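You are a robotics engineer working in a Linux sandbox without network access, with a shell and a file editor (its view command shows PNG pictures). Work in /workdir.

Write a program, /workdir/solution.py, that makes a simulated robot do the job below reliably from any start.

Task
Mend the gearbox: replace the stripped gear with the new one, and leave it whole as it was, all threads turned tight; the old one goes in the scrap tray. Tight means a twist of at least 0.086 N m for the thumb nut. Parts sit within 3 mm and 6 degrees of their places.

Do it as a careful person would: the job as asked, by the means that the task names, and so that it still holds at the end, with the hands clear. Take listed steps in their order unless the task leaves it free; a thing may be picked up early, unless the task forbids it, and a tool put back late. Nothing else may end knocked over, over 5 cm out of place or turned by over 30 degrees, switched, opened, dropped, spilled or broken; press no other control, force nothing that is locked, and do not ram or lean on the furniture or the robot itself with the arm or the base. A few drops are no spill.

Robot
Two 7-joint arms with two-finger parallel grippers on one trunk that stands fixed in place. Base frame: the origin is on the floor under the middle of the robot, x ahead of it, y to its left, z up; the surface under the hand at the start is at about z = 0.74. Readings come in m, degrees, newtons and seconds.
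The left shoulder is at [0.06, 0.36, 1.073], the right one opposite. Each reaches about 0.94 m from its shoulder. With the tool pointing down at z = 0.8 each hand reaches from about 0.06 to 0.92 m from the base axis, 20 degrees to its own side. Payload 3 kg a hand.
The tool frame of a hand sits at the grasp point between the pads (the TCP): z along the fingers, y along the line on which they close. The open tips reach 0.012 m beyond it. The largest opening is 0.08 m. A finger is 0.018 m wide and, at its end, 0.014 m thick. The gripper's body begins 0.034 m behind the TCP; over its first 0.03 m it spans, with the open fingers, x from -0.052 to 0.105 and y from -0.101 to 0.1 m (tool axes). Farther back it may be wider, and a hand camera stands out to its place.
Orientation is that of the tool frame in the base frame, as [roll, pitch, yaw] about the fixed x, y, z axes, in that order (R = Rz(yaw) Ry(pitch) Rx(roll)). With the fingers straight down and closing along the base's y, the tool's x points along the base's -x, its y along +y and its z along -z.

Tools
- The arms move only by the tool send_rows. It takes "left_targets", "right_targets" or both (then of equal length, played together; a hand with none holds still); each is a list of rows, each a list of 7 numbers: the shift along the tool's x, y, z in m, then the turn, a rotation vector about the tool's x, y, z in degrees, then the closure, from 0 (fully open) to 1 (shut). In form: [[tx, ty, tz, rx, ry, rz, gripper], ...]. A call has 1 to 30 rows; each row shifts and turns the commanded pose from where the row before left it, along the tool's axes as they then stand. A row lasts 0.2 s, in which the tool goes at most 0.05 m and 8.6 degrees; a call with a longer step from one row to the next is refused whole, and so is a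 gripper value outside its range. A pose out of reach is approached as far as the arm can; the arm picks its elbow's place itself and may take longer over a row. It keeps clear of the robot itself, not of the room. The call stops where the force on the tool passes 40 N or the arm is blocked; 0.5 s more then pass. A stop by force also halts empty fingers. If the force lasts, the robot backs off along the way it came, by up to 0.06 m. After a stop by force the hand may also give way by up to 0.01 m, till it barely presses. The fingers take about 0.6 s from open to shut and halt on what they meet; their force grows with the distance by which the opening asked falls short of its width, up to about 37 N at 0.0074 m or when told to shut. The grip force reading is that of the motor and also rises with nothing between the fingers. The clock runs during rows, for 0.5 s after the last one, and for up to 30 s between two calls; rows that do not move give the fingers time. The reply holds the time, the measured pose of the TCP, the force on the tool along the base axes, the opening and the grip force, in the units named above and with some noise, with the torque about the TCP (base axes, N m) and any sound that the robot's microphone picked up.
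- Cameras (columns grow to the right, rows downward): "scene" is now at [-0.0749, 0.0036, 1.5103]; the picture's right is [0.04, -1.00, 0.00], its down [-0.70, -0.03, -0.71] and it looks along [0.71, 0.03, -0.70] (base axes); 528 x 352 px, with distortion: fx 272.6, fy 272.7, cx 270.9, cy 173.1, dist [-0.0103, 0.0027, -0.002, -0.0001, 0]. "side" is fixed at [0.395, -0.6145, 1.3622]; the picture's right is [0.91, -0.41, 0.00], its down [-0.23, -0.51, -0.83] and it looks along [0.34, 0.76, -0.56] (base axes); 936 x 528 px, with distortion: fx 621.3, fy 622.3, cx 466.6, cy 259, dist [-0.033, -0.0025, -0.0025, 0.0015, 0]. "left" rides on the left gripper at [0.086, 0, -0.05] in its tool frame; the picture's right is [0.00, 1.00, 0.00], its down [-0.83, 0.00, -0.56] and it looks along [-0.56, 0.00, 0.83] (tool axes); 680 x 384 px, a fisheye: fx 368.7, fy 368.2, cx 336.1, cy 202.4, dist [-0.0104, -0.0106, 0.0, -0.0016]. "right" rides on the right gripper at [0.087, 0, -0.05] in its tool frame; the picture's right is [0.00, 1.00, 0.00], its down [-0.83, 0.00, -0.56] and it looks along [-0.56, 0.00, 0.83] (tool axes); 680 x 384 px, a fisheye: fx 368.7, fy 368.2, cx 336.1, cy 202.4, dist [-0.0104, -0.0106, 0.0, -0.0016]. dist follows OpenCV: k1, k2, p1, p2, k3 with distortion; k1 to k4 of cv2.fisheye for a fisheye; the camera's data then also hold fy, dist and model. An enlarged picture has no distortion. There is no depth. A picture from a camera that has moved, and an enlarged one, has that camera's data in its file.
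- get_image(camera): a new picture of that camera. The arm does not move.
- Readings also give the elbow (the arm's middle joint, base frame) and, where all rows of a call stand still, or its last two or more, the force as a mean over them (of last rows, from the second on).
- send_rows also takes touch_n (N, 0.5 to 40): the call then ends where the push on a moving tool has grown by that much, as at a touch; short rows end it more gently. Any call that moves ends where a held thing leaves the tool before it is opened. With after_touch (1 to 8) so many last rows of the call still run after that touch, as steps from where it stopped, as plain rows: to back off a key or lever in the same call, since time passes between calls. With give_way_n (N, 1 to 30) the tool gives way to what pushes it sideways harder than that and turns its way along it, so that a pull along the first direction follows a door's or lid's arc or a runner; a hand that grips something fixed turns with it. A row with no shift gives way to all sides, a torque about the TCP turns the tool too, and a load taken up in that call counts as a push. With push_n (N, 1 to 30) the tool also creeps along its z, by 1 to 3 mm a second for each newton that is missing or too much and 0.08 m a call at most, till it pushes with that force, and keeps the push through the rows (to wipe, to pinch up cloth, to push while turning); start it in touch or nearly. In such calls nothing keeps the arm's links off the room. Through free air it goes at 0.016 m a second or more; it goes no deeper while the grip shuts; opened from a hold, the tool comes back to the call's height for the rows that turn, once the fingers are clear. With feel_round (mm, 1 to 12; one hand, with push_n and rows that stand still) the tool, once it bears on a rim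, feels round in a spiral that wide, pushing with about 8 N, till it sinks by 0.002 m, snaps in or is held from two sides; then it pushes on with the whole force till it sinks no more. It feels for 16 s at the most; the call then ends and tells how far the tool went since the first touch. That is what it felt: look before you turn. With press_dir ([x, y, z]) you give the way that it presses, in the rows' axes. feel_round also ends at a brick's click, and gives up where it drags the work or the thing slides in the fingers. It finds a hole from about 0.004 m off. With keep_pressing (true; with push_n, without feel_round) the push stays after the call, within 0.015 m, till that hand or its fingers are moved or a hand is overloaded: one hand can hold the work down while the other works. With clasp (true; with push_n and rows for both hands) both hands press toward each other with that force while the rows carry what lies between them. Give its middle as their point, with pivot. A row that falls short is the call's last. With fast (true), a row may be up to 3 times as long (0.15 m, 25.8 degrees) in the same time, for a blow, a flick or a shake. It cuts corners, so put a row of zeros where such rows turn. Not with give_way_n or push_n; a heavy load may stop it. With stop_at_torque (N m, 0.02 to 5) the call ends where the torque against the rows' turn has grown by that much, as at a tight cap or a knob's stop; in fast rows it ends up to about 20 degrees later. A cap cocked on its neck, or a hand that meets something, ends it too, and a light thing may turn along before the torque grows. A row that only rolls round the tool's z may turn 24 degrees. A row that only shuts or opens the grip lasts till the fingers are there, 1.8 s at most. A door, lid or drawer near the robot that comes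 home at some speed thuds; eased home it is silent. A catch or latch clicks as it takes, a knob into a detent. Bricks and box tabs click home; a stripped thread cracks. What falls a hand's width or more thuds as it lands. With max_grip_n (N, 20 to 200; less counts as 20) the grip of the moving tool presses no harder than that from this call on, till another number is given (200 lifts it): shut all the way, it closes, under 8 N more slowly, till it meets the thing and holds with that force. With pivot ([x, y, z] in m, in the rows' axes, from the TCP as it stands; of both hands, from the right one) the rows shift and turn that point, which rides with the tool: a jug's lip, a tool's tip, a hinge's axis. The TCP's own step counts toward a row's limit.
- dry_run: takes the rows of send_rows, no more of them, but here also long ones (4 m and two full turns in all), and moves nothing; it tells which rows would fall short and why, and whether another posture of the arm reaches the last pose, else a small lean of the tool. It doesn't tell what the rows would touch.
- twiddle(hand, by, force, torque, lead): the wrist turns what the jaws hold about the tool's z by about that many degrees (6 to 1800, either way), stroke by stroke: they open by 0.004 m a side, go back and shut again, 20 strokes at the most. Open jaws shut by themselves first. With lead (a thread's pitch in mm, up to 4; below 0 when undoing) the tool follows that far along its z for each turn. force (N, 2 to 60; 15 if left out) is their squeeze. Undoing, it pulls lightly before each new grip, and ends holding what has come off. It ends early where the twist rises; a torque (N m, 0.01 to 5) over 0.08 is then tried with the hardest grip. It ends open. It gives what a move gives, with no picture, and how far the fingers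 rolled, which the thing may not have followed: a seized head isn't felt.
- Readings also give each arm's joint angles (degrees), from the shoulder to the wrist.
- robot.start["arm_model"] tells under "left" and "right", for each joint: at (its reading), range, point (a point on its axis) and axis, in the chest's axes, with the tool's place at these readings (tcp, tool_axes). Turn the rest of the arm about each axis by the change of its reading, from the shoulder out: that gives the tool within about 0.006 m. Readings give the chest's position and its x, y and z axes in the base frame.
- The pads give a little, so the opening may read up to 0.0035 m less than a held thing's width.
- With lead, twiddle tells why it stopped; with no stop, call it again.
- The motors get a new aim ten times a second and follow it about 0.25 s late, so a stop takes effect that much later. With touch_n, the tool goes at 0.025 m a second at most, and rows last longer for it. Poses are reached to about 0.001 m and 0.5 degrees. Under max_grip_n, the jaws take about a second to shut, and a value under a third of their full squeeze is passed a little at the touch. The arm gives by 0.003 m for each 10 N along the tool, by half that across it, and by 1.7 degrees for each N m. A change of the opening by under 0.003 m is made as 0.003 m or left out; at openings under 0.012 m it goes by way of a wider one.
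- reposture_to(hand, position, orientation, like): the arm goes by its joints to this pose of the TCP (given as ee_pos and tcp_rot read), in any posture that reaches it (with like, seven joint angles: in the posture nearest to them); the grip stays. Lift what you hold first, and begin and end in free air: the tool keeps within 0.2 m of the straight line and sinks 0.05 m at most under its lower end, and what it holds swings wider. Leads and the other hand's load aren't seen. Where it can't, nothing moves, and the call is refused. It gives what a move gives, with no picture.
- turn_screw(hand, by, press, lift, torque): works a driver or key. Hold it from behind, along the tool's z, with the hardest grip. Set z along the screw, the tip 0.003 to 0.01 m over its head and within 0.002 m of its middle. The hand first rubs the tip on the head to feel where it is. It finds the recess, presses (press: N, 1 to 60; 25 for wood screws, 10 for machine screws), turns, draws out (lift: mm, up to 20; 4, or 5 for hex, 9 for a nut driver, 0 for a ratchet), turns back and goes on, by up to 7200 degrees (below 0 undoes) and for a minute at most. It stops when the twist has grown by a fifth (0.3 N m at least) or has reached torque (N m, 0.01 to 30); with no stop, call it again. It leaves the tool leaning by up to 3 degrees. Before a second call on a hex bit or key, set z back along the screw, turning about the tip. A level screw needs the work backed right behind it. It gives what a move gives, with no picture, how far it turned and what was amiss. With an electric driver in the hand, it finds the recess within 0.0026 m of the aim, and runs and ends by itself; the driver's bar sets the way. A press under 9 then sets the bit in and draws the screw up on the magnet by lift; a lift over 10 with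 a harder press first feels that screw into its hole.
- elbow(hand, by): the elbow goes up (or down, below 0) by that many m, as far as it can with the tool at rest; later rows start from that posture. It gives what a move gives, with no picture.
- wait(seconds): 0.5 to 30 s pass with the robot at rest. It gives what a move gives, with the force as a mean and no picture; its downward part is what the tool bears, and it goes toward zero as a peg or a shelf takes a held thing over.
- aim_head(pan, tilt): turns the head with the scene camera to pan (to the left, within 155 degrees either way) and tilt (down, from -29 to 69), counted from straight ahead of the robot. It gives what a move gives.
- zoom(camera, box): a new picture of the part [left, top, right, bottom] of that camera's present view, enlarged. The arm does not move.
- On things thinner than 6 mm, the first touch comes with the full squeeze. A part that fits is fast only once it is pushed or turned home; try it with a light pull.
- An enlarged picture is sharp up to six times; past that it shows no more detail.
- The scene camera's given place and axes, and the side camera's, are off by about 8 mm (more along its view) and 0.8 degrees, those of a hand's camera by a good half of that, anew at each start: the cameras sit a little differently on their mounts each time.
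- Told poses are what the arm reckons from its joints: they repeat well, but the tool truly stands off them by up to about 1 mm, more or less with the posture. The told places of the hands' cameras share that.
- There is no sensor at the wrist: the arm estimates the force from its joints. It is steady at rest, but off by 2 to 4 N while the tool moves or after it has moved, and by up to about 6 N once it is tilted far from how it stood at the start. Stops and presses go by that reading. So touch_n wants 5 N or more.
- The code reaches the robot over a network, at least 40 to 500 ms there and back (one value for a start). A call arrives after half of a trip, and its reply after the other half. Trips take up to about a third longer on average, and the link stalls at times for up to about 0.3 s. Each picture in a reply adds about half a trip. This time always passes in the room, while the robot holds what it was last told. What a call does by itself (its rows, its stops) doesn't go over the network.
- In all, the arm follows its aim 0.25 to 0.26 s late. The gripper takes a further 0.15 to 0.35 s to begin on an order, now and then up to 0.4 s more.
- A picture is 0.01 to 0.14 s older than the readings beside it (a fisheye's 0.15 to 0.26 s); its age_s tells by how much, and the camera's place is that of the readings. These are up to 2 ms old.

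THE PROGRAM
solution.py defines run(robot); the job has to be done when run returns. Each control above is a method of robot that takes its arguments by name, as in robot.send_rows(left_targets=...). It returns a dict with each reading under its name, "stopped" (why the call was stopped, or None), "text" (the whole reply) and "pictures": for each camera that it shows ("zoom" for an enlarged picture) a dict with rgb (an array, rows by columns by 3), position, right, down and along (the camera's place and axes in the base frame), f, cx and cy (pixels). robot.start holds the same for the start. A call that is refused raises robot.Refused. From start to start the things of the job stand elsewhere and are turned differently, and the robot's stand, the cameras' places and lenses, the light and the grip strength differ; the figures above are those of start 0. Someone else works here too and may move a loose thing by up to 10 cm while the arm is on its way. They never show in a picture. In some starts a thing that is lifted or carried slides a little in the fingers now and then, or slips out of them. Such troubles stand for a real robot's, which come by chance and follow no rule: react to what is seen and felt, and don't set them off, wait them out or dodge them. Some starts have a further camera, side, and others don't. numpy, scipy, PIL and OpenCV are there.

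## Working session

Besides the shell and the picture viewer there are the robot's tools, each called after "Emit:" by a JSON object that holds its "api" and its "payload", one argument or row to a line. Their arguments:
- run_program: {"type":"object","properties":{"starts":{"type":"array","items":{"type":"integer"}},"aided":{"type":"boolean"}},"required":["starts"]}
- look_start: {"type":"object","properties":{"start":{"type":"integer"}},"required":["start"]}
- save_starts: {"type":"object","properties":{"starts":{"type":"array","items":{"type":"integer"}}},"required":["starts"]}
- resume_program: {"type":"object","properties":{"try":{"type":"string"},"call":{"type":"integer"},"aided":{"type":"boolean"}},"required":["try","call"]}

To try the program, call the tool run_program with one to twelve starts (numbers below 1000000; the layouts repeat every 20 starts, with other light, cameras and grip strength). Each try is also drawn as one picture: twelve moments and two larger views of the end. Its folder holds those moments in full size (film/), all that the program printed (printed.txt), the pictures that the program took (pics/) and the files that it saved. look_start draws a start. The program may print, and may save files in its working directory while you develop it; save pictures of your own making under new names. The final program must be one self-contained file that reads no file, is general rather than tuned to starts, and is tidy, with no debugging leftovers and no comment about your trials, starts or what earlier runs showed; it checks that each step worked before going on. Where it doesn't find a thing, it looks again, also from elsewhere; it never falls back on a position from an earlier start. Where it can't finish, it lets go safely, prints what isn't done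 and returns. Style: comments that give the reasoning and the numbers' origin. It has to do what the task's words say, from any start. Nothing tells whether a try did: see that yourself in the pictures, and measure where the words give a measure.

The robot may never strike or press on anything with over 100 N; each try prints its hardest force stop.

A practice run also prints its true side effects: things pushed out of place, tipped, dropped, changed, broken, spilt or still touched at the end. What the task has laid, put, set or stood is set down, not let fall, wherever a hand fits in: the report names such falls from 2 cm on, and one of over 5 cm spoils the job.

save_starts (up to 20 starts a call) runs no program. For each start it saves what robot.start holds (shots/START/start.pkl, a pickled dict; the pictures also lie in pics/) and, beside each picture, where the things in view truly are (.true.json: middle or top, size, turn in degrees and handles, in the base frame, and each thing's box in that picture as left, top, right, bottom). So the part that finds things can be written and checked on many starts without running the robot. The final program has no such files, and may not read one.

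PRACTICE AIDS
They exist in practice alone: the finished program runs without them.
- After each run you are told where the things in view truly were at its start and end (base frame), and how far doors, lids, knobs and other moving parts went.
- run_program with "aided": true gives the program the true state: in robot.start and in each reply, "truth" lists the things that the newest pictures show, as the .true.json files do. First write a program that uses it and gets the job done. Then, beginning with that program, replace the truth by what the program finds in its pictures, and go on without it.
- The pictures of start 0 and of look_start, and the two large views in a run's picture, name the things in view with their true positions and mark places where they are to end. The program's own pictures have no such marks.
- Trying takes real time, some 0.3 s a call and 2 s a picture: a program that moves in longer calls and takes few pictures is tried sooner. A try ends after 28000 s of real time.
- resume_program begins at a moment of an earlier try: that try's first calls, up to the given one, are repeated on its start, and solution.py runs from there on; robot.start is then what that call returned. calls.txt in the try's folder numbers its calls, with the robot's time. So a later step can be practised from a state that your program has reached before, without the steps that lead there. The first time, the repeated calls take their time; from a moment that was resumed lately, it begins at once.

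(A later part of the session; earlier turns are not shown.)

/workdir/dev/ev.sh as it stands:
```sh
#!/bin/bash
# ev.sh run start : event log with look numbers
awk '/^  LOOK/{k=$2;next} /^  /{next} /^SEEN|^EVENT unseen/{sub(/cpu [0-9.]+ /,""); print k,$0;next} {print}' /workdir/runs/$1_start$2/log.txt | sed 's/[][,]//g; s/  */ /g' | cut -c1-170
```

Emit:
{"api": "run_program", "payload": {
  "starts": [20,22,23,24,25,26,29,31,33,35,38,39],
  "aided": true
}}

```text
start 20: the program ran to its end; ended at 1168 s after 406 calls; force stops 0; side effects: none; picture: runs/019_start20/film.png
truly, at the start (base frame, m): new gear middle [0.648, 0.153, 0.754], turned 41.0 degrees; gearbox cover middle [0.692, 0.004, 0.829], turned -90.0 degrees; thumb nut middle [0.692, 0.057, 0.852], turned -90.0 degrees; thumb nut middle [0.692, -0.049, 0.852], turned -90.0 degrees; scrap tray top [0.644, -0.179, 0.744], turned 100.0 degrees; scrap tray middle [0.644, -0.179, 0.751], turned -80.0 degrees; inner ring middle [0.68, -0.306, 0.753], turned -90.0 degrees; spot lamp middle [0.592, 0.49, 0.765], turned -90.0 degrees; rear rim half middle [0.68, -0.399, 0.773], turned -90.0 degrees; model jerry can middle [0.659, 0.494, 0.772], turned -90.0 degrees; spot lamp middle [0.592, 0.54, 0.765], turned -90.0 degrees
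truly, at the end (base frame, m): new gear middle [0.692, 0.013, 0.819], turned 31.0 degrees; gearbox cover middle [0.693, 0.004, 0.829], turned 90.0 degrees; thumb nut middle [0.692, 0.057, 0.852], turned -34.0 degrees; thumb nut middle [0.692, -0.049, 0.852], turned 10.0 degrees; stripped gear middle [0.644, -0.178, 0.758], turned -90.0 degrees; scrap tray top [0.644, -0.179, 0.744], turned 100.0 degrees; spot lamp middle [0.592, 0.59, 0.765], turned -90.0 degrees; spot lamp middle [0.592, 0.54, 0.765], turned -90.0 degrees
Setback: the output gear has slipped out of the fingers.
Setback: the cover has slipped out of the fingers.
Setback: the cover has slipped out of the fingers.
Setback: the cover has slipped out of the fingers.
Setback: the cover has slipped out of the fingers.
Setback: the cover has slipped out of the fingers.
The gearbox is mended.

start 22: the program ran to its end; ended at 847 s after 330 calls; force stops 0; side effects: none; picture: runs/019_start22/film.png
truly, at the start (base frame, m): new gear middle [0.628, 0.126, 0.754], turned 131.0 degrees; gearbox cover middle [0.592, -0.046, 0.829], turned -90.0 degrees; thumb nut middle [0.592, 0.007, 0.852], turned -90.0 degrees; thumb nut middle [0.592, -0.099, 0.852], turned -90.0 degrees; scrap tray top [0.598, -0.222, 0.744], turned 74.0 degrees; inner ring middle [0.58, -0.356, 0.753], turned -90.0 degrees; crawler tyre middle [0.71, -0.401, 0.76], turned -90.0 degrees; scrap tray middle [0.598, -0.222, 0.751], turned -106.0 degrees; rear rim half middle [0.58, -0.449, 0.773], turned -90.0 degrees
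truly, at the end (base frame, m): new gear middle [0.592, -0.037, 0.819], turned 122.0 degrees; gearbox cover middle [0.593, -0.046, 0.829], turned -90.0 degrees; thumb nut middle [0.592, 0.007, 0.852], turned -5.0 degrees; thumb nut middle [0.592, -0.099, 0.852], turned 8.0 degrees; stripped gear middle [0.598, -0.22, 0.758], turned -90.0 degrees; scrap tray top [0.598, -0.222, 0.744], turned 74.0 degrees; spot lamp middle [0.492, 0.54, 0.765], turned -90.0 degrees; spot lamp middle [0.492, 0.49, 0.765], turned -90.0 degrees; model jerry can middle [0.559, 0.58, 0.772], turned -90.0 degrees; spot lamp middle [0.492, 0.44, 0.765], turned -90.0 degrees; model jerry can middle [0.559, 0.512, 0.772], turned -90.0 degrees
Setback: the thumb nut has slipped out of the fingers.
The gearbox is mended.

start 23: the program ran to its end; ended at 1051 s after 358 calls; force stops 1, the hardest at 40 N; side effects: none; picture: runs/019_start23/film.png
truly, at the start (base frame, m): new gear middle [0.465, 0.129, 0.754], turned 35.0 degrees; gearbox cover middle [0.592, 0.004, 0.829], turned -90.0 degrees; thumb nut middle [0.592, 0.057, 0.852], turned -90.0 degrees; thumb nut middle [0.592, -0.049, 0.852], turned -90.0 degrees; scrap tray top [0.592, -0.185, 0.744], turned 17.0 degrees; gearbox leaflet middle [0.81, 0.055, 0.873], turned -93.0 degrees; scrap tray middle [0.592, -0.185, 0.751], turned -163.0 degrees; inner ring middle [0.58, -0.306, 0.753], turned -90.0 degrees; crawler tyre middle [0.71, -0.351, 0.76], turned -90.0 degrees; rear rim half middle [0.58, -0.399, 0.773], turned -90.0 degrees; model jerry can middle [0.559, 0.494, 0.772], turned -90.0 degrees; cooler lid middle [0.637, 0.515, 0.755], turned -90.0 degrees; spot lamp middle [0.492, 0.49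, 0.765], turned -90.0 degrees; model fire extinguisher middle [0.719, 0.525, 0.772], turned -90.0 degrees; front rim half middle [0.71, -0.491, 0.75], turned -90.0 degrees; model jerry can middle [0.559, 0.562, 0.772], turned -90.0 degrees
truly, at the end (base frame, m): new gear middle [0.592, 0.013, 0.819], turned 14.0 degrees; gearbox cover middle [0.593, 0.005, 0.829], turned -90.0 degrees; thumb nut middle [0.592, 0.057, 0.852], turned -3.0 degrees; thumb nut middle [0.592, -0.049, 0.852], turned 123.0 degrees; stripped gear middle [0.592, -0.182, 0.758], turned -90.0 degrees; scrap tray top [0.592, -0.185, 0.744], turned 17.0 degrees; spot lamp middle [0.492, 0.59, 0.765], turned -90.0 degrees; spot lamp middle [0.492, 0.54, 0.765], turned -90.0 degrees; spot lamp middle [0.492, 0.49, 0.765], turned -90.0 degrees; model jerry can middle [0.559, 0.63, 0.772], turned -90.0 degrees; model jerry can middle [0.559, 0.562, 0.772], turned -90.0 degrees; model jerry can middle [0.559, 0.494, 0.772], turned -90.0 degrees
Setback: the thumb nut has slipped out of the fingers.
Setback: the fingers missed the thumb nut.
Setback: the output gear has slipped out of the fingers.
The gearbox is mended.

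start 24: the program ran to its end; ended at 938 s after 303 calls; force stops 0; side effects: none; picture: runs/019_start24/film.png
truly, at the start (base frame, m): new gear middle [0.689, 0.103, 0.754], turned -144.0 degrees; gearbox cover middle [0.592, 0.054, 0.829], turned -90.0 degrees; thumb nut middle [0.592, 0.107, 0.852], turned -90.0 degrees; thumb nut middle [0.592, 0.001, 0.852], turned -90.0 degrees; scrap tray top [0.622, -0.146, 0.744], turned -27.0 degrees; inner ring middle [0.58, -0.256, 0.753], turned -90.0 degrees; scrap tray middle [0.622, -0.146, 0.751], turned 153.0 degrees; rear rim half middle [0.58, -0.349, 0.773], turned -90.0 degrees; crawler tyre middle [0.71, -0.301, 0.76], turned -90.0 degrees; front rim half middle [0.71, -0.441, 0.75], turned -90.0 degrees
truly, at the end (base frame, m): new gear middle [0.592, 0.063, 0.819], turned -107.0 degrees; gearbox cover middle [0.591, 0.054, 0.829], turned -90.0 degrees; thumb nut middle [0.592, 0.107, 0.852], turned -26.0 degrees; thumb nut middle [0.592, 0.001, 0.852], turned 13.0 degrees; stripped gear middle [0.62, -0.147, 0.758], turned -90.0 degrees; scrap tray top [0.622, -0.146, 0.744], turned -27.0 degrees; spot lamp middle [0.492, 0.64, 0.765], turned -90.0 degrees; spot lamp middle [0.492, 0.59, 0.765], turned -90.0 degrees; spot lamp middle [0.492, 0.54, 0.765], turned -90.0 degrees; model jerry can middle [0.559, 0.68, 0.772], turned -90.0 degrees; model jerry can middle [0.559, 0.612, 0.772], turned -90.0 degrees; model jerry can middle [0.559, 0.544, 0.772], turned -90.0 degrees
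Setback: the scrap tray is not where it was.
The gearbox is mended.

start 25: the program ran to its end; ended at 1084 s after 462 calls; force stops 4, the hardest at 42 N; side effects: none; picture: runs/019_start25/film.png
truly, at the start (base frame, m): new gear middle [0.666, 0.059, 0.754], turned 112.0 degrees; gearbox cover middle [0.592, 0.054, 0.829], turned -90.0 degrees; thumb nut middle [0.592, 0.107, 0.852], turned -90.0 degrees; thumb nut middle [0.592, 0.001, 0.852], turned -90.0 degrees; scrap tray top [0.621, -0.103, 0.744], turned 19.0 degrees; inner ring middle [0.58, -0.256, 0.753], turned -90.0 degrees; rear rim half middle [0.58, -0.349, 0.773], turned -90.0 degrees; crawler tyre middle [0.71, -0.301, 0.76], turned -90.0 degrees; scrap tray middle [0.621, -0.103, 0.751], turned -161.0 degrees; spot lamp middle [0.492, 0.54, 0.765], turned -90.0 degrees; model jerry can middle [0.559, 0.544, 0.772], turned -90.0 degrees; gearbox leaflet middle [0.821, 0.142, 0.873], turned -93.0 degrees; front rim half middle [0.71, -0.441, 0.75], turned -90.0 degrees
truly, at the end (base frame, m): new gear middle [0.592, 0.063, 0.819], turned -84.0 degrees; gearbox cover middle [0.592, 0.054, 0.829], turned -90.0 degrees; thumb nut middle [0.592, 0.107, 0.852], turned -54.0 degrees; thumb nut middle [0.528, -0.007, 0.749], turned -125.0 degrees; stripped gear middle [0.622, -0.105, 0.758], turned -90.0 degrees; scrap tray top [0.621, -0.103, 0.744], turned 19.0 degrees; spot lamp middle [0.492, 0.64, 0.765], turned -90.0 degrees; spot lamp middle [0.492, 0.59, 0.765], turned -90.0 degrees; spot lamp middle [0.492, 0.54, 0.765], turned -90.0 degrees; model jerry can middle [0.559, 0.68, 0.772], turned -90.0 degrees; model jerry can middle [0.559, 0.612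, 0.772], turned -90.0 degrees; model jerry can middle [0.559, 0.544, 0.772], turned -90.0 degrees
Setback: the output gear has slipped out of the fingers.
Setback: the output gear has slipped out of the fingers.
Setback: the thumb nut has slipped out of the fingers.
Setback: the thumb nut has slipped out of the fingers.
Setback: the fingers missed the thumb nut.
Setback: the thumb nut has slipped out of the fingers.
Setback: the fingers missed the thumb nut.
Setback: the left arm was stopped: stopped in row 2 (left hand): the force on the tool passed its limit at 42 N (the readings are from after the stop); the commanded pose is now the measured one.
Setback: the thumb nut has slipped out of the fingers.
Setback: the left arm was stopped: stopped in row 2 (left hand): the force on the tool passed its limit at 40 N (the readings are from after the stop); the commanded pose is now the measured one.
Setback: the thumb nut has slipped out of the fingers.
Setback: the thumb nut has slipped out of the fingers.
Setback: the thumb nut has slipped out of the fingers.
Setback: the left arm was stopped: stopped in row 2 (left hand): the force on the tool passed its limit at 40 N (the readings are from after the stop); the commanded pose is now the measured one.
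Stopped: gave up on the thumb nut. Not done: put on the thumb nut, check on the stripped gear
Setback: the thumb nut has slipped out of the fingers.

start 26: the program ran to its end; ended at 852 s after 322 calls; force stops 0; side effects: none; picture: runs/019_start26/film.png
truly, at the start (base frame, m): new gear middle [0.672, 0.094, 0.754], turned 15.0 degrees; gearbox cover middle [0.592, 0.004, 0.829], turned -90.0 degrees; thumb nut middle [0.592, 0.057, 0.852], turned -90.0 degrees; thumb nut middle [0.592, -0.049, 0.852], turned -90.0 degrees; scrap tray top [0.646, -0.195, 0.744], turned 64.0 degrees; inner ring middle [0.58, -0.306, 0.753], turned -90.0 degrees; model jerry can middle [0.559, 0.494, 0.772], turned -90.0 degrees; crawler tyre middle [0.71, -0.351, 0.76], turned -90.0 degrees; scrap tray middle [0.646, -0.195, 0.751], turned -116.0 degrees; rear rim half middle [0.58, -0.399, 0.773], turned -90.0 degrees; spot lamp middle [0.492, 0.49, 0.765], turned -90.0 degrees; cooler lid middle [0.637, 0.515, 0.755], turned -90.0 degrees; model fire extinguisher middle [0.719, 0.525, 0.772], turned -90.0 degrees; model jerry can middle [0.559, 0.562, 0.772], turned -90.0 degrees; spot lamp middle [0.492, 0.54, 0.765], turned -90.0 degrees; front rim half middle [0.71, -0.491, 0.75], turned -90.0 degrees
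truly, at the end (base frame, m): new gear middle [0.592, 0.013, 0.819], turned 24.0 degrees; gearbox cover middle [0.591, 0.003, 0.829], turned -90.0 degrees; thumb nut middle [0.592, 0.057, 0.852], turned -57.0 degrees; thumb nut middle [0.592, -0.049, 0.852], turned 9.0 degrees; stripped gear middle [0.646, -0.194, 0.758], turned -92.0 degrees; scrap tray top [0.646, -0.195, 0.744], turned 64.0 degrees; spot lamp middle [0.492, 0.59, 0.765], turned -90.0 degrees; spot lamp middle [0.492, 0.54, 0.765], turned -90.0 degrees; spot lamp middle [0.492, 0.49, 0.765], turned -90.0 degrees; model jerry can middle [0.559, 0.63, 0.772], turned -90.0 degrees; model jerry can middle [0.559, 0.562, 0.772], turned -90.0 degrees; model jerry can middle [0.559, 0.494, 0.772], turned -90.0 degrees
Setback: the thumb nut has slipped out of the fingers.
Setback: the stripped gear has slipped out of the fingers.
The gearbox is mended.

start 29: the program ran to its end; ended at 1158 s after 498 calls; force stops 5, the hardest at 40 N; side effects: none; picture: runs/019_start29/film.png
truly, at the start (base frame, m): new gear middle [0.587, 0.106, 0.754], turned 62.0 degrees; gearbox cover middle [0.742, 0.104, 0.829], turned -90.0 degrees; thumb nut middle [0.742, 0.157, 0.852], turned -90.0 degrees; thumb nut middle [0.742, 0.051, 0.852], turned -90.0 degrees; scrap tray top [0.688, -0.076, 0.744], turned 99.0 degrees; scrap tray middle [0.688, -0.076, 0.751], turned -81.0 degrees; inner ring middle [0.73, -0.206, 0.753], turned -90.0 degrees
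truly, at the end (base frame, m): new gear middle [0.742, 0.113, 0.819], turned 58.0 degrees; gearbox cover middle [0.742, 0.104, 0.829], turned -90.0 degrees; thumb nut middle [0.742, 0.157, 0.852], turned 29.0 degrees; thumb nut middle [0.736, -0.01, 0.746], turned 34.0 degrees; stripped gear middle [0.691, -0.079, 0.758], turned -90.0 degrees; scrap tray top [0.688, -0.076, 0.744], turned 99.0 degrees
Setback: the thumb nut has slipped out of the fingers.
Setback: the thumb nut has slipped out of the fingers.
Setback: the scrap tray is not where it was.
Setback: the cover has slipped out of the fingers.
Setback: the thumb nut has slipped out of the fingers.
Setback: the thumb nut has slipped out of the fingers.
Setback: the fingers missed the thumb nut.
Setback: the thumb nut has slipped out of the fingers.
Setback: the fingers missed the thumb nut.
Setback: the left arm was stopped: stopped in row 2 (left hand): the force on the tool passed its limit at 40 N (the readings are from after the stop); the commanded pose is now the measured one.
Setback: the thumb nut has slipped out of the fingers.
Setback: the fingers missed the thumb nut.
Setback: the thumb nut has slipped out of the fingers.
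Setback: the thumb nut has slipped out of the fingers.
Setback: the thumb nut has slipped out of the fingers.
Setback: the thumb nut has slipped out of the fingers.
Stopped: gave up on the thumb nut. Not done: put on the thumb nut, check on the stripped gear

start 31: the program ran to its end; ended at 839 s after 330 calls; force stops 0; side effects: none; picture: runs/019_start31/film.png
truly, at the start (base frame, m): new gear middle [0.67, -0.038, 0.754], turned -20.0 degrees; gearbox cover middle [0.692, 0.104, 0.829], turned -90.0 degrees; thumb nut middle [0.692, 0.157, 0.852], turned -90.0 degrees; thumb nut middle [0.692, 0.051, 0.852], turned -90.0 degrees; scrap tray top [0.653, 0.292, 0.744], turned -46.0 degrees; inner ring middle [0.68, -0.206, 0.753], turned -90.0 degrees; rear rim half middle [0.68, -0.299, 0.773], turned -90.0 degrees; crawler tyre middle [0.81, -0.251, 0.76], turned -90.0 degrees; scrap tray middle [0.653, 0.292, 0.751], turned 134.0 degrees; spot lamp middle [0.592, 0.59, 0.765], turned -90.0 degrees
truly, at the end (base frame, m): new gear middle [0.692, 0.113, 0.819], turned -32.0 degrees; gearbox cover middle [0.693, 0.104, 0.829], turned -90.0 degrees; thumb nut middle [0.692, 0.157, 0.852], turned 33.0 degrees; thumb nut middle [0.692, 0.051, 0.852], turned -37.0 degrees; stripped gear middle [0.653, 0.291, 0.758], turned -90.0 degrees; scrap tray top [0.653, 0.292, 0.744], turned -46.0 degrees; spot lamp middle [0.592, 0.64, 0.765], turned -90.0 degrees; spot lamp middle [0.592, 0.69, 0.765], turned -90.0 degrees; spot lamp middle [0.592, 0.59, 0.765], turned -90.0 degrees
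Setback: the thumb nut has slipped out of the fingers.
Setback: the thumb nut has slipped out of the fingers.
Setback: the spacer has slipped out of the fingers.
Setback: the output gear has slipped out of the fingers.
The gearbox is mended.

start 33: the program ran to its end; ended at 1299 s after 517 calls; force stops 0; side effects: gb worn was dropped, not set down; picture: runs/019_start33/film.png
truly, at the start (base frame, m): new gear middle [0.743, -0.018, 0.754], turned 64.0 degrees; gearbox cover middle [0.642, 0.004, 0.829], turned -90.0 degrees; thumb nut middle [0.642, 0.057, 0.852], turned -90.0 degrees; thumb nut middle [0.642, -0.049, 0.852], turned -90.0 degrees; scrap tray top [0.514, -0.091, 0.744], turned 91.0 degrees; scrap tray middle [0.514, -0.091, 0.751], turned -89.0 degrees; inner ring middle [0.63, -0.306, 0.753], turned -90.0 degrees; rear rim half middle [0.63, -0.399, 0.773], turned -90.0 degrees; crawler tyre middle [0.76, -0.351, 0.76], turned -90.0 degrees; model jerry can middle [0.609, 0.494, 0.772], turned -90.0 degrees; spot lamp middle [0.542, 0.49, 0.765], turned -90.0 degrees; cooler lid middle [0.687, 0.515, 0.755], turned -90.0 degrees; spot lamp middle [0.542, 0.54, 0.765], turned -90.0 degrees; model jerry can middle [0.609, 0.562, 0.772], turned -90.0 degrees
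truly, at the end (base frame, m): new gear middle [0.642, 0.013, 0.819], turned 3.0 degrees; gearbox cover middle [0.641, 0.004, 0.829], turned -90.0 degrees; thumb nut middle [0.642, 0.057, 0.852], turned 91.0 degrees; thumb nut middle [0.642, -0.049, 0.852], turned -28.0 degrees; stripped gear middle [0.505, -0.092, 0.758], turned -79.0 degrees; scrap tray top [0.507, -0.09, 0.744], turned 91.0 degrees; spot lamp middle [0.542, 0.59, 0.765], turned -90.0 degrees; spot lamp middle [0.542, 0.54, 0.765], turned -90.0 degrees; spot lamp middle [0.542, 0.49, 0.765], turned -90.0 degrees; model jerry can middle [0.609, 0.63, 0.772], turned -90.0 degrees; model jerry can middle [0.609, 0.562, 0.772], turned -90.0 degrees
Setback: the thumb nut has slipped out of the fingers.
Setback: the fingers missed the thumb nut.
Setback: the cover has slipped out of the fingers.
Setback: the stripped gear has slipped out of the fingers.
Setback: the cover has slipped out of the fingers.
The gearbox is mended.

start 35: the program ran to its end; ended at 983 s after 354 calls; force stops 0; side effects: none; picture: runs/019_start35/film.png
truly, at the start (base frame, m): new gear middle [0.609, 0.263, 0.754], turned 108.0 degrees; gearbox cover middle [0.642, 0.054, 0.829], turned -90.0 degrees; thumb nut middle [0.642, 0.107, 0.852], turned -90.0 degrees; thumb nut middle [0.642, 0.001, 0.852], turned -90.0 degrees; scrap tray top [0.671, -0.135, 0.744], turned 106.0 degrees; inner ring middle [0.63, -0.256, 0.753], turned -90.0 degrees; scrap tray middle [0.671, -0.135, 0.751], turned -74.0 degrees; spot lamp middle [0.542, 0.54, 0.765], turned -90.0 degrees; model jerry can middle [0.609, 0.544, 0.772], turned -90.0 degrees; rear rim half middle [0.63, -0.349, 0.773], turned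 -90.0 degrees; spot lamp middle [0.542, 0.59, 0.765], turned -90.0 degrees; crawler tyre middle [0.76, -0.301, 0.76], turned -90.0 degrees; model jerry can middle [0.609, 0.612, 0.772], turned -90.0 degrees; cooler lid middle [0.687, 0.565, 0.755], turned -90.0 degrees
truly, at the end (base frame, m): new gear middle [0.642, 0.063, 0.819], turned -56.0 degrees; gearbox cover middle [0.642, 0.053, 0.829], turned -90.0 degrees; thumb nut middle [0.642, 0.107, 0.852], turned -35.0 degrees; thumb nut middle [0.642, 0.001, 0.852], turned -30.0 degrees; stripped gear middle [0.672, -0.134, 0.758], turned -90.0 degrees; scrap tray top [0.671, -0.135, 0.744], turned 106.0 degrees; spot lamp middle [0.542, 0.64, 0.765], turned -90.0 degrees; spot lamp middle [0.542, 0.59, 0.765], turned -90.0 degrees; spot lamp middle [0.542, 0.54, 0.765], turned -90.0 degrees; model jerry can middle [0.609, 0.68, 0.772], turned -90.0 degrees; model jerry can middle [0.609, 0.612, 0.772], turned -90.0 degrees; model jerry can middle [0.609, 0.544, 0.772], turned -90.0 degrees
Setback: the thumb nut has slipped out of the fingers.
Setback: the new gear has slipped out of the fingers.
The gearbox is mended.

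start 38: the program ran to its end; ended at 1005 s after 395 calls; force stops 0; side effects: none; picture: runs/019_start38/film.png
truly, at the start (base frame, m): new gear middle [0.702, 0.193, 0.754], turned 137.0 degrees; gearbox cover middle [0.742, 0.004, 0.829], turned -90.0 degrees; thumb nut middle [0.742, 0.057, 0.852], turned -90.0 degrees; thumb nut middle [0.742, -0.049, 0.852], turned -90.0 degrees; scrap tray top [0.629, -0.136, 0.744], turned 96.0 degrees; scrap tray middle [0.629, -0.136, 0.751], turned -84.0 degrees; inner ring middle [0.73, -0.306, 0.753], turned -90.0 degrees; rear rim half middle [0.73, -0.399, 0.773], turned -90.0 degrees; spot lamp middle [0.642, 0.49, 0.765], turned -90.0 degrees; model jerry can middle [0.709, 0.494, 0.772], turned -90.0 degrees; spot lamp middle [0.642, 0.54, 0.765], turned -90.0 degrees
truly, at the end (base frame, m): new gear middle [0.925, -0.079, 0.753], turned 101.0 degrees; output gear middle [0.525, 0.031, 0.748], turned -90.0 degrees; brass spacer middle [0.552, -0.039, 0.745], turned -90.0 degrees; gearbox cover middle [0.645, 0.097, 0.757], turned -90.0 degrees; thumb nut middle [0.59, 0.006, 0.746], turned 0.0 degrees; thumb nut middle [0.591, 0.064, 0.746], turned 47.0 degrees; stripped gear middle [0.63, -0.14, 0.758], turned 164.0 degrees; scrap tray top [0.629, -0.136, 0.744], turned 96.0 degrees
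Setback: the cover has slipped out of the fingers.
Setback: the stripped gear has slipped out of the fingers.
Setback: the fingers missed the stripped gear.
Setback: the fingers missed the stripped gear.
Setback: the new gear has slipped out of the fingers.
Stopped: the new gear is nowhere to be seen. Not done: put on the new gear, put on the output gear, put on the spacer, put on the cover, put on the thumb nut, put on the thumb nut, check on the stripped gear

start 39: the program ran to its end; ended at 1101 s after 379 calls; force stops 0; side effects: none; picture: runs/019_start39/film.png
truly, at the start (base frame, m): new gear middle [0.555, 0.288, 0.754], turned -160.0 degrees; gearbox cover middle [0.592, 0.054, 0.829], turned -90.0 degrees; thumb nut middle [0.592, 0.107, 0.852], turned -90.0 degrees; thumb nut middle [0.592, 0.001, 0.852], turned -90.0 degrees; scrap tray top [0.64, -0.127, 0.744], turned -33.0 degrees; model jerry can middle [0.559, 0.544, 0.772], turned -90.0 degrees; inner ring middle [0.58, -0.256, 0.753], turned -90.0 degrees; spot lamp middle [0.492, 0.54, 0.765], turned -90.0 degrees; rear rim half middle [0.58, -0.349, 0.773], turned -90.0 degrees; crawler tyre middle [0.71, -0.301, 0.76], turned -90.0 degrees; scrap tray middle [0.64, -0.127, 0.751], turned 147.0 degrees; cooler lid middle [0.637, 0.565, 0.755], turned -90.0 degrees; spot lamp middle [0.492, 0.59, 0.765], turned -90.0 degrees; model jerry can middle [0.559, 0.612, 0.772], turned -90.0 degrees; model fire extinguisher middle [0.719, 0.575, 0.772], turned -90.0 degrees
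truly, at the end (base frame, m): new gear middle [0.592, 0.063, 0.819], turned 178.0 degrees; gearbox cover middle [0.592, 0.053, 0.829], turned -91.0 degrees; thumb nut middle [0.592, 0.107, 0.852], turned -36.0 degrees; thumb nut middle [0.592, 0.001, 0.852], turned -20.0 degrees; stripped gear middle [0.639, -0.129, 0.758], turned -90.0 degrees; scrap tray top [0.64, -0.127, 0.744], turned -33.0 degrees; spot lamp middle [0.492, 0.64, 0.765], turned -90.0 degrees; spot lamp middle [0.492, 0.59, 0.765], turned -90.0 degrees; spot lamp middle [0.492, 0.54, 0.765], turned -90.0 degrees; model jerry can middle [0.559, 0.68, 0.772], turned -90.0 degrees; model jerry can middle [0.559, 0.612, 0.772], turned -90.0 degrees; model jerry can middle [0.559, 0.544, 0.772], turned -90.0 degrees
Setback: the output gear has slipped out of the fingers.
The gearbox is mended.
```

```bash
cd /workdir; dev/ev.sh 019 25 | sed -n '/STEP put_on thumb/,$p' | sed 's/ cpu [0-9.]*//' | cut -c1-150 | head -n 60
```

```text
STEP put_on thumb nut t 622.1 call 257
k022 SEEN thumb nut left at 440. 54. 0.74 439.3 55.4 746.5 h0 t0 s0.91 TRUE 0.44 0.056 0.746 y-2 tilt 0
GRIP thumb nut yaw -99 lean 0 at 439. 55. 755. play 0.021 slant 0 release 0 room 20.7
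FELT thumb nut 0.3
STEP put_on thumb nut t 754.8 call 289
k023 SEEN thumb nut left at 441. -6. 0.74 439.4 -5.6 746.5 h0 t0 s0.91 TRUE 0.441 -0.005 0.746 y-1 tilt 0
GRIP thumb nut yaw -104 lean 0 at 439. -6. 755. play 0.021 slant 0 release 0 room 19.6
STRESS slip thumb nut row 3 of 8 from 0.4393 -0.0044 0.9093
EVENT setback in put_on the thumb nut has slipped out of the fingers
STEP put_on thumb nut t 788.5 call 303
k024 EVENT unseen thumb nut left at 591. 24. 0.826 TRUE 0.528 -0.007 0.749 y-125 tilt 90
k026 SEEN thumb nut left at 591. 106. 0.846 590.9 106.7 853.0 h-180 t178 s0.60 TRUE 0.592 0.107 0.852 y-50 tilt 0
k026 SEEN thumb nut left at 591. 84. 0.826 590.9 106.7 853.0 h-180 t178 s0.60 TRUE 0.592 0.107 0.852 y-50 tilt 0
GRIP thumb nut yaw -86 lean -14 at 590. 114. 862. play 0.021 slant 0 release 59 room 2.3
EVENT setback in put_on the thumb nut has slipped out of the fingers
STEP put_on thumb nut t 828.4 call 324
k028 SEEN thumb nut left at 591. 106. 0.846 594.3 107.7 843.8 h-0 t4 s0.66 TRUE 0.592 0.107 0.852 y-49 tilt 0
k028 SEEN thumb nut left at 591. 84. 0.826 594.3 107.7 843.8 h-0 t4 s0.66 TRUE 0.592 0.107 0.852 y-49 tilt 0
GRIP thumb nut yaw -85 lean -14 at 594. 108. 854. play 0.021 slant 0 release -13 room -4.0
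EVENT setback in put_on the fingers missed the thumb nut
STEP put_on thumb nut t 861.6 call 343
k029 SEEN thumb nut left at 594. 108. 0.837 590.9 106.6 851.9 h0 t0 s0.90 TRUE 0.592 0.107 0.852 y-49 tilt 0
GRIP thumb nut yaw -116 lean 0 at 591. 107. 860. play 0.021 slant 0 release 0 room 1.9
EVENT setback in put_on the thumb nut has slipped out of the fingers
STEP put_on thumb nut t 886.4 call 356
k031 SEEN thumb nut left at 591. 106. 0.846 594.1 107.8 843.8 h-0 t2 s0.65 TRUE 0.592 0.107 0.852 y-49 tilt 0
k031 SEEN thumb nut left at 591. 84. 0.826 594.1 107.8 843.8 h-0 t2 s0.65 TRUE 0.592 0.107 0.852 y-49 tilt 0
GRIP thumb nut yaw 65 lean 10 at 594. 108. 854. play 0.021 slant 0 release 10 room -4.9
EVENT setback in put_on the fingers missed the thumb nut
STEP put_on thumb nut t 922.1 call 375
k032 SEEN thumb nut left at 594. 108. 0.838 591.0 106.5 852.1 h0 t0 s0.90 TRUE 0.592 0.107 0.852 y-49 tilt 0
GRIP thumb nut yaw -146 lean 0 at 591. 107. 861. play 0.021 slant 0 release 0 room 2.1
EVENT setback in put_on the left arm was stopped: stopped in row 2 (left hand): the force on the tool passed its limit at 42 N (the readings are from 
EVENT setback in free_hand the thumb nut has slipped out of the fingers
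STEP put_on thumb nut t 947.2 call 390
k034 SEEN thumb nut left at 591. 106. 0.846 591.1 106.3 852.7 h-0 t177 s0.61 TRUE 0.592 0.107 0.852 y-52 tilt 0
k034 SEEN thumb nut left at 591. 84. 0.826 591.1 106.3 852.7 h-0 t177 s0.61 TRUE 0.592 0.107 0.852 y-52 tilt 0
GRIP thumb nut yaw -206 lean 0 at 591. 106. 860. play 0.021 slant 0 release 53 room 1.2
EVENT setback in put_on the left arm was stopped: stopped in row 2 (left hand): the force on the tool passed its limit at 40 N (the readings are from 
EVENT setback in free_hand the thumb nut has slipped out of the fingers
STEP put_on thumb nut t 980.8 call 408
k036 SEEN thumb nut left at 591. 106. 0.846 590.6 106.5 853.2 h-180 t178 s0.60 TRUE 0.592 0.107 0.852 y-52 tilt 0
k036 SEEN thumb nut left at 591. 84. 0.826 590.6 106.5 853.2 h-180 t178 s0.60 TRUE 0.592 0.107 0.852 y-52 tilt 0
GRIP thumb nut yaw -56 lean 0 at 588. 111. 860. play 0.021 slant 0 release 56 room 1.8
EVENT setback in put_on the thumb nut has slipped out of the fingers
STEP put_on thumb nut t 1014.1 call 426
k038 SEEN thumb nut left at 591. 106. 0.846 590.5 106.8 853.2 h-180 t176 s0.60 TRUE 0.592 0.107 0.852 y-53 tilt 0
k038 SEEN thumb nut left at 591. 84. 0.826 590.5 106.8 853.2 h-180 t176 s0.60 TRUE 0.592 0.107 0.852 y-53 tilt 0
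GRIP thumb nut yaw -86 lean -14 at 590. 114. 862. play 0.021 slant 0 release 59 room 2.3
EVENT setback in put_on the thumb nut has slipped out of the fingers
STEP put_on thumb nut t 1046.1 call 443
k040 SEEN thumb nut left at 591. 106. 0.846 590.8 106.5 853.2 h-180 t179 s0.63 TRUE 0.592 0.107 0.852 y-53 tilt 0
k040 SEEN thumb nut left at 591. 84. 0.826 590.8 106.5 853.2 h-180 t179 s0.63 TRUE 0.592 0.107 0.852 y-53 tilt 0
GRIP thumb nut yaw -146 lean 0 at 591. 107. 861. play 0.021 slant 0 release 53 room 2.1
EVENT setback in put_on the left arm was stopped: stopped in row 2 (left hand): the force on the tool passed its limit at 40 N (the readings are from 
EVENT setback in free_hand the thumb nut has slipped out of the fingers
```

```bash
cd /workdir && cat > dev/e.sh <<'E'
#!/bin/bash
# e.sh run start [from-regex] [n]: compact event log
dev/ev.sh $1 $2 | sed -n "/${3:-BOX}/,\$p" | sed 's/ cpu [0-9.]*//; s/thumb nut/nut/g; s/EVENT //; s/setback in [a-z_]* /! /; s/has slipped out of the fingers/SLIPPED/; s/stripped gear/old/g; s/output gear/out/g; s/new gear/new/g; s/\. / /g; s/ play 0.021//; s/ slant 0//' | cut -c1-135 | uniq -f 7 | head -n ${4:-60}
E
chmod +x dev/e.sh; dev/ev.sh 019 29 | sed 's/ cpu [0-9.]*//; s/thumb nut/nut/g; s/EVENT //' | cut -c1-130 | grep -n -A3 -B2 "tray"; dev/ev.sh 019 29 | sed -n '/STEP put_on thumb/,$p' | sed 's/ cpu [0-9.]*//' | cut -c1-130 | head -n 22;  dev/ev.sh 019 24 | cut -c1-200| grep -A3 -B3 "tray"
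```

```text
7-k006 SEEN nut left at 711. 170. 0.846 742.4 156.1 852.0 h0 t0 s0.91 TRUE 0.742 0.157 0.852 y-90 tilt 0
8-FELT cover 0.1
9:BOX 742.4 103.2 852.0 h-90 t0 s0.00 table 0.7401 head 0.032 -0.012 0. tray 0.69488922 -0.0746198 0.748 leaflet 850.7 84.1 740.0 h-
10-STEP take_off nut t 70.1 call 40
11-k007 SEEN nut left at 742. 156. 0.846 742.6 156.1 852.1 h0 t0 s0.92 TRUE 0.742 0.157 0.852 y-90 tilt 0
12-STRESS slip nut row 6 of 25 from 0.7425 0.1564 0.9104
--
35-STEP scrap stripped gear t 455.4 call 183
36-k018 SEEN stripped gear left at 692. -80. 0.744 691.6 -79.7 758.1 h0 t0 s0.68 TRUE 0.691 -0.079 0.758 y-90 tilt 0
37:setback in scrap the scrap tray is not where it was
38-STEP scrap stripped gear t 466.4 call 190
39-k019 SEEN stripped gear right at 692. -80. 0.744 691.6 -79.3 758.1 h0 t0 s0.71 TRUE 0.691 -0.079 0.758 y-90 tilt 0
40-STEP put_on new gear t 483.9 call 200
STEP put_on thumb nut t 682.4 call 281
k025 SEEN thumb nut left at 538. 252. 0.74 537.6 251.1 746.1 h0 t0 s0.92 TRUE 0.537 0.252 0.746 y77 tilt 0
GRIP thumb nut yaw -73 lean 0 at 538. 251. 755. play 0.021 slant 0 release 0 room 44.0
FELT thumb nut 0.1
STEP put_on thumb nut t 821.1 call 315
k026 SEEN thumb nut left at 594. 179. 0.74 594.6 177.2 746.1 h0 t0 s0.92 TRUE 0.594 0.178 0.746 y0 tilt 0
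GRIP thumb nut yaw -79 lean 0 at 595. 177. 755. play 0.021 slant 0 release 0 room 14.9
STRESS slip thumb nut row 7 of 9 from 0.5945 0.177 0.9097
EVENT setback in put_on the thumb nut has slipped out of the fingers
STEP put_on thumb nut t 856.2 call 329
k027 EVENT unseen thumb nut left at 742. 73. 0.825 TRUE 0.736 -0.01 0.746 y34 tilt 0
k029 SEEN thumb nut left at 743. 156. 0.846 741.9 156.4 851.8 h-60 t8 s0.87 TRUE 0.742 0.157 0.852 y21 tilt 0
k029 SEEN thumb nut left at 742. 133. 0.825 741.9 156.4 851.8 h-60 t8 s0.87 TRUE 0.742 0.157 0.852 y21 tilt 0
GRIP thumb nut yaw -77 lean 30 at 743. 156. 863. play 0.021 slant 0 release 23 room 2.2
EVENT setback in put_on the thumb nut has slipped out of the fingers
STEP put_on thumb nut t 894.4 call 352
k031 SEEN thumb nut left at 742. 156. 0.845 745.5 157.9 843.8 h0 t3 s0.66 TRUE 0.742 0.157 0.852 y20 tilt 0
k031 SEEN thumb nut left at 742. 133. 0.825 745.5 157.9 843.8 h0 t3 s0.66 TRUE 0.742 0.157 0.852 y20 tilt 0
GRIP thumb nut yaw -91 lean -14 at 745. 158. 854. play 0.021 slant 0 release -16 room -3.6
EVENT setback in put_on the fingers missed the thumb nut
STEP put_on thumb nut t 926.9 call 371
k032 SEEN thumb nut left at 745. 158. 0.838 742.4 156.4 852.0 h0 t0 s0.91 TRUE 0.742 0.157 0.852 y20 tilt 0
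k002 SEEN thumb nut left at 601. -0. 0.846 589.7 1.7 852.0 h0 t0 s0.90 TRUE 0.592 0.001 0.852 y-90 tilt 0
k003 SEEN thumb nut left at 600. 109. 0.846 589.8 107.2 852.0 h0 t0 s0.90 TRUE 0.592 0.107 0.852 y-90 tilt 0
FELT cover -0.1
BOX 589.8 54.5 852.0 h-90 t0 s0.00 table 0.7399 head -0.011 0. 0. tray 0.62623034 -0.14831594 0.748 leaflet 766.4 20.1 740.0 h-11 t0 s0.00 array(0.0017 0.0014 0. ) array(
STEP take_off thumb nut t 63.5 call 26
k004 SEEN thumb nut left at 590. 107. 0.846 589.7 107.2 851.9 h0 t0 s0.90 TRUE 0.592 0.107 0.852 y-90 tilt 0
STEP take_off thumb nut t 164.0 call 48
--
k010 SEEN stripped gear left at 590. 63. 0.805 589.8 63.4 818.9 h0 t0 s0.69 TRUE 0.592 0.063 0.819 y-90 tilt 0
STEP scrap stripped gear t 405.6 call 133
k011 SEEN stripped gear left at 619. -147. 0.744 617.8 -146.6 757.9 h0 t0 s0.65 TRUE 0.62 -0.147 0.758 y-90 tilt 0
EVENT setback in scrap the scrap tray is not where it was
STEP scrap stripped gear t 419.3 call 140
k012 SEEN stripped gear right at 618. -147. 0.744 620.2 -147.7 757.9 h0 t0 s0.64 TRUE 0.62 -0.147 0.758 y-90 tilt 0
STEP put_on new gear t 439.6 call 150
```

```bash
cd /workdir && dev/ev.sh 019 33 | sed 's/ cpu [0-9.]*//; s/thumb nut/nut/g; s/EVENT //; s/stripped gear/old/' | cut -c1-130 | sed -n '/STEP scrap/,/STEP put_on new/p'; echo ----38;  dev/ev.sh 019 38 | sed 's/ cpu [0-9.]*//; s/thumb nut/nut/g; s/EVENT //; s/stripped gear/old/' | cut -c1-130 | sed -n '/STEP scrap/,$p'
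```

```text
STEP scrap old t 415.9 call 161
k015 SEEN old left at 641. 13. 0.806 641.6 12.3 819.8 h0 t0 s0.67 TRUE 0.642 0.013 0.819 y-90 tilt 0
STRESS slip old row 4 of 7 from 0.6411 0.0122 0.9098
setback in scrap the old has slipped out of the fingers
STEP scrap old t 441.8 call 173
k017 SEEN old left at 534. -76. 0.745 533.6 -76.5 759.2 h0 t0 s0.67 TRUE 0.534 -0.075 0.758 y-90 tilt 0
k017 SEEN old left at 515. -92. 0.741 533.6 -76.5 759.2 h0 t0 s0.67 TRUE 0.534 -0.075 0.758 y-90 tilt 0
GRIP old yaw -103 lean 0 at 534. -76. 774. play 0.021 slant 0 release 0 room 14.4
STEP scrap old t 478.8 call 194
k018 SEEN old left at 506. -93. 0.745 504.6 -92.9 758.8 h0 t0 s0.67 TRUE 0.505 -0.092 0.758 y-79 tilt 0
STEP put_on new gear t 485.6 call 200
STEP scrap old t 1286.7 call 510
k043 SEEN old left at 505. -93. 0.745 504.6 -92.6 758.8 h0 t0 s0.68 TRUE 0.505 -0.092 0.758 y-79 tilt 0
----38
STEP scrap old t 362.9 call 150
k016 SEEN old left at 742. 14. 0.805 740.9 14.0 819.2 h0 t0 s0.68 TRUE 0.742 0.013 0.819 y-90 tilt 0
STRESS slip old row 2 of 4 from 0.7417 0.0143 0.8342
setback in scrap the old has slipped out of the fingers
STEP scrap old t 393.3 call 163
k017 unseen old left at 742. 35. 0.825 
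k018 unseen old right at 742. -25. 0.825 TRUE 0.651 0.009 0.754 y-109 tilt 0
k020 SEEN old left at 652. 7. 0.74 650.1 10.1 754.2 h0 t0 s0.70 TRUE 0.651 0.009 0.754 y-109 tilt 0
GRIP old yaw -211 lean 20 at 650. 10. 772. play 0.008 slant 0 release 20 room -0.3
setback in scrap the fingers missed the old
STEP scrap old t 461.4 call 195
k021 SEEN old left at 650. 10. 0.74 650.1 9.8 754.2 h0 t0 s0.69 TRUE 0.651 0.009 0.754 y-109 tilt 0
GRIP old yaw 0 lean 0 at 650. 10. 769. play 0.008 slant 0 release 0 room -1.4
setback in scrap the fingers missed the old
STEP scrap old t 484.8 call 209
k022 SEEN old left at 650. 10. 0.74 649.8 9.6 754.2 h0 t0 s0.70 TRUE 0.651 0.009 0.754 y-109 tilt 0
GRIP old yaw -136 lean 53 at 650. 10. 772. play 0.008 slant 0 release 53 room -2.6
DOWN 0.5481 0.2581 0.9402 (53 3.696948333677745e-10)
STEP scrap old t 518.1 call 225
k024 SEEN old left at 530. 270. 0.74 529.6 269.7 754.2 h0 t0 s0.71 TRUE 0.531 0.269 0.754 y-176 tilt 0
k024 SEEN old left at 544. 258. 0.74 529.6 269.7 754.2 h0 t0 s0.71 TRUE 0.531 0.269 0.754 y-176 tilt 0
GRIP old yaw -71 lean 0 at 530. 270. 769. play 0.021 slant 0 release 0 room 65.5
STEP scrap old t 555.5 call 246
k025 SEEN old left at 630. -139. 0.744 628.8 -138.7 758.2 h0 t0 s0.70 TRUE 0.63 -0.14 0.758 y164 tilt 0
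STEP put_on new gear t 561.7 call 252
k026 SEEN new gear left at 702. 196. 0.74 700.6 193.6 754.2 h0 t0 s0.72 TRUE 0.702 0.193 0.754 y137 tilt 0
GRIP new gear yaw -75 lean 0 at 701. 194. 769. play 0.021 slant 0 release 0 room 17.0
STRESS slip new gear row 9 of 10 from 0.7014 0.1931 0.9099
setback in put_on the new gear has slipped out of the fingers
STEP put_on new gear t 594.0 call 266
k027 unseen new gear left at 742. 35. 0.825 TRUE 0.925 -0.079 0.753 y101 tilt 121
k028 unseen new gear left at 742. -25. 0.825 TRUE 0.925 -0.079 0.753 y101 tilt 121
k030 unseen new gear left at 791. 15. 0.74 TRUE 0.925 -0.079 0.753 y101 tilt 121
k032 unseen new gear left at 692. 5. 0.74 TRUE 0.925 -0.079 0.753 y101 tilt 121
k033 unseen new gear left at 792. 95. 0.74 TRUE 0.925 -0.079 0.753 y101 tilt 121
k034 unseen new gear left at 692. 95. 0.74 TRUE 0.925 -0.079 0.753 y101 tilt 121
k035 unseen new gear right at 792. -85. 0.74 TRUE 0.925 -0.079 0.753 y101 tilt 121
k036 unseen new gear left at 692. -85. 0.74 TRUE 0.925 -0.079 0.753 y101 tilt 121
k037 unseen new gear left at 742. 35. 0.825 TRUE 0.925 -0.079 0.753 y101 tilt 121
k038 unseen new gear left at 742. -25. 0.825 TRUE 0.925 -0.079 0.753 y101 tilt 121
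k041 unseen new gear left at 787. 51. 0.74 TRUE 0.925 -0.079 0.753 y101 tilt 121
k042 unseen new gear left at 792. 5. 0.74 TRUE 0.925 -0.079 0.753 y101 tilt 121
k043 unseen new gear left at 692. 5. 0.74 TRUE 0.925 -0.079 0.753 y101 tilt 121
k044 unseen new gear left at 792. 95. 0.74 TRUE 0.925 -0.079 0.753 y101 tilt 121
k045 unseen new gear left at 692. 95. 0.74 TRUE 0.925 -0.079 0.753 y101 tilt 121
k046 unseen new gear right at 792. -85. 0.74 TRUE 0.925 -0.079 0.753 y101 tilt 121
k047 unseen new gear left at 692. -85. 0.74 TRUE 0.925 -0.079 0.753 y101 tilt 121
```

```bash
cd /workdir && awk '/^GRIP stripped/{f=1} f{print} /^STEP put_on new/{if(f)exit}' runs/019_start33/log.txt | sed 's/[][,]//g; s/ J .*\(STOP\)/ \1/; s/ J [-0-9 ]*//; s/(the readings are from after the stop)//' | cut -c1-220; cat runs/019_start33/printed.txt | tail -n 8; ls runs/019_start33 | grep -v "^k0"
```

```text
GRIP stripped gear yaw -103 lean 0 at 534. -76. 774. play 0.021 slant 0 release 0 room 14.4 cpu 0.0
  #184 send l 10  t 458.1 0.5335 -0.0775 0.911 -179.8 -0.2 77.7 F 1.5 1.9 -0.8 op 0.035
  #185 send l 22 {'touch_n': 12} t 463.2 0.534 -0.0769 0.8243 -179.8 -0.2 77.5 F 0.7 1.4 -0.6 op 0.035
  #186 send l 13 {'touch_n': 6} t 466.6 0.5338 -0.0772 0.7749 -179.9 -0.2 77.5 F 1.3 -0.5 1.9 op 0.035
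  #187 send l 1 {'max_grip_n': 30} t 467.9 0.534 -0.0775 0.7751 -179.9 -0.2 77.5 F 1.5 -0.2 3.0 op 0.0127
  #188 send l 6  t 469.8 0.5336 -0.0766 0.9106 -179.9 -0.1 77.5 F 0.5 1.6 -2.7 op 0.0127
  #189 send l 2  t 470.9 0.5154 -0.092 0.9105 -180.0 0.0 89.7 F 0.9 2.3 -1.4 op 0.0127
  #190 zoom left 143 0 527 384
  #191 send l 6  t 473.2 0.506 -0.0945 0.8093 -180.0 0.1 90.2 F 0.4 1.0 -0.3 op 0.0127
  #192 send l 11 {'touch_n': 6} t 476.1 0.5064 -0.0934 0.775 -180.0 0.0 90.2 F 1.6 2.6 -1.2 op 0.0127 STOP stopped in row 11 (left hand): the force on the tool changed by as much as was asked; the commanded pose now lies
  #193 send l 1  t 477.3 0.5053 -0.0934 0.775 -180.0 0.0 90.2 F 2.0 2.9 -0.8 op 0.0289
  #194 send l 4  t 478.8 0.5053 -0.0939 0.9111 -180.0 0.1 90.2 F 1.6 1.4 -1.4 op 0.0289
STEP scrap stripped gear t 478.8 call 194
  #195 send l 11  t 481.7 0.5064 -0.0941 0.9324 179.9 -0.1 179.9 F 0.1 0.5 -0.7 op 0.0289
  #196 send l 1  t 482.6 0.5062 -0.0944 0.9325 180.0 -0.1 179.7 F 0.3 1.1 -0.6 op 0.0289
  #197 zoom left 217 9 457 249
  #198 send l 9  t 485.6 0.5065 -0.094 0.9324 -179.9 -0.1 -0.7 F 0.7 0.7 -0.8 op 0.0289
  #199 zoom left 215 9 455 249
  LOOK k018
SEEN stripped gear left at 506. -93. 0.745 504.6 -92.9 758.8 h0 t0 s0.67 cpu 0.8 TRUE 0.505 -0.092 0.758 y-79 tilt 0
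  #200 zoom left 143 0 527 384
STEP put_on new gear t 485.6 call 200
Setback: the thumb nut has slipped out of the fingers.
Setback: the fingers missed the thumb nut.
Setback: the cover has slipped out of the fingers.
Setback: the stripped gear has slipped out of the fingers.
Setback: the cover has slipped out of the fingers.
The gearbox is mended.
calls.txt
film
film.png
log.txt
pics
printed.txt
solution.py
```

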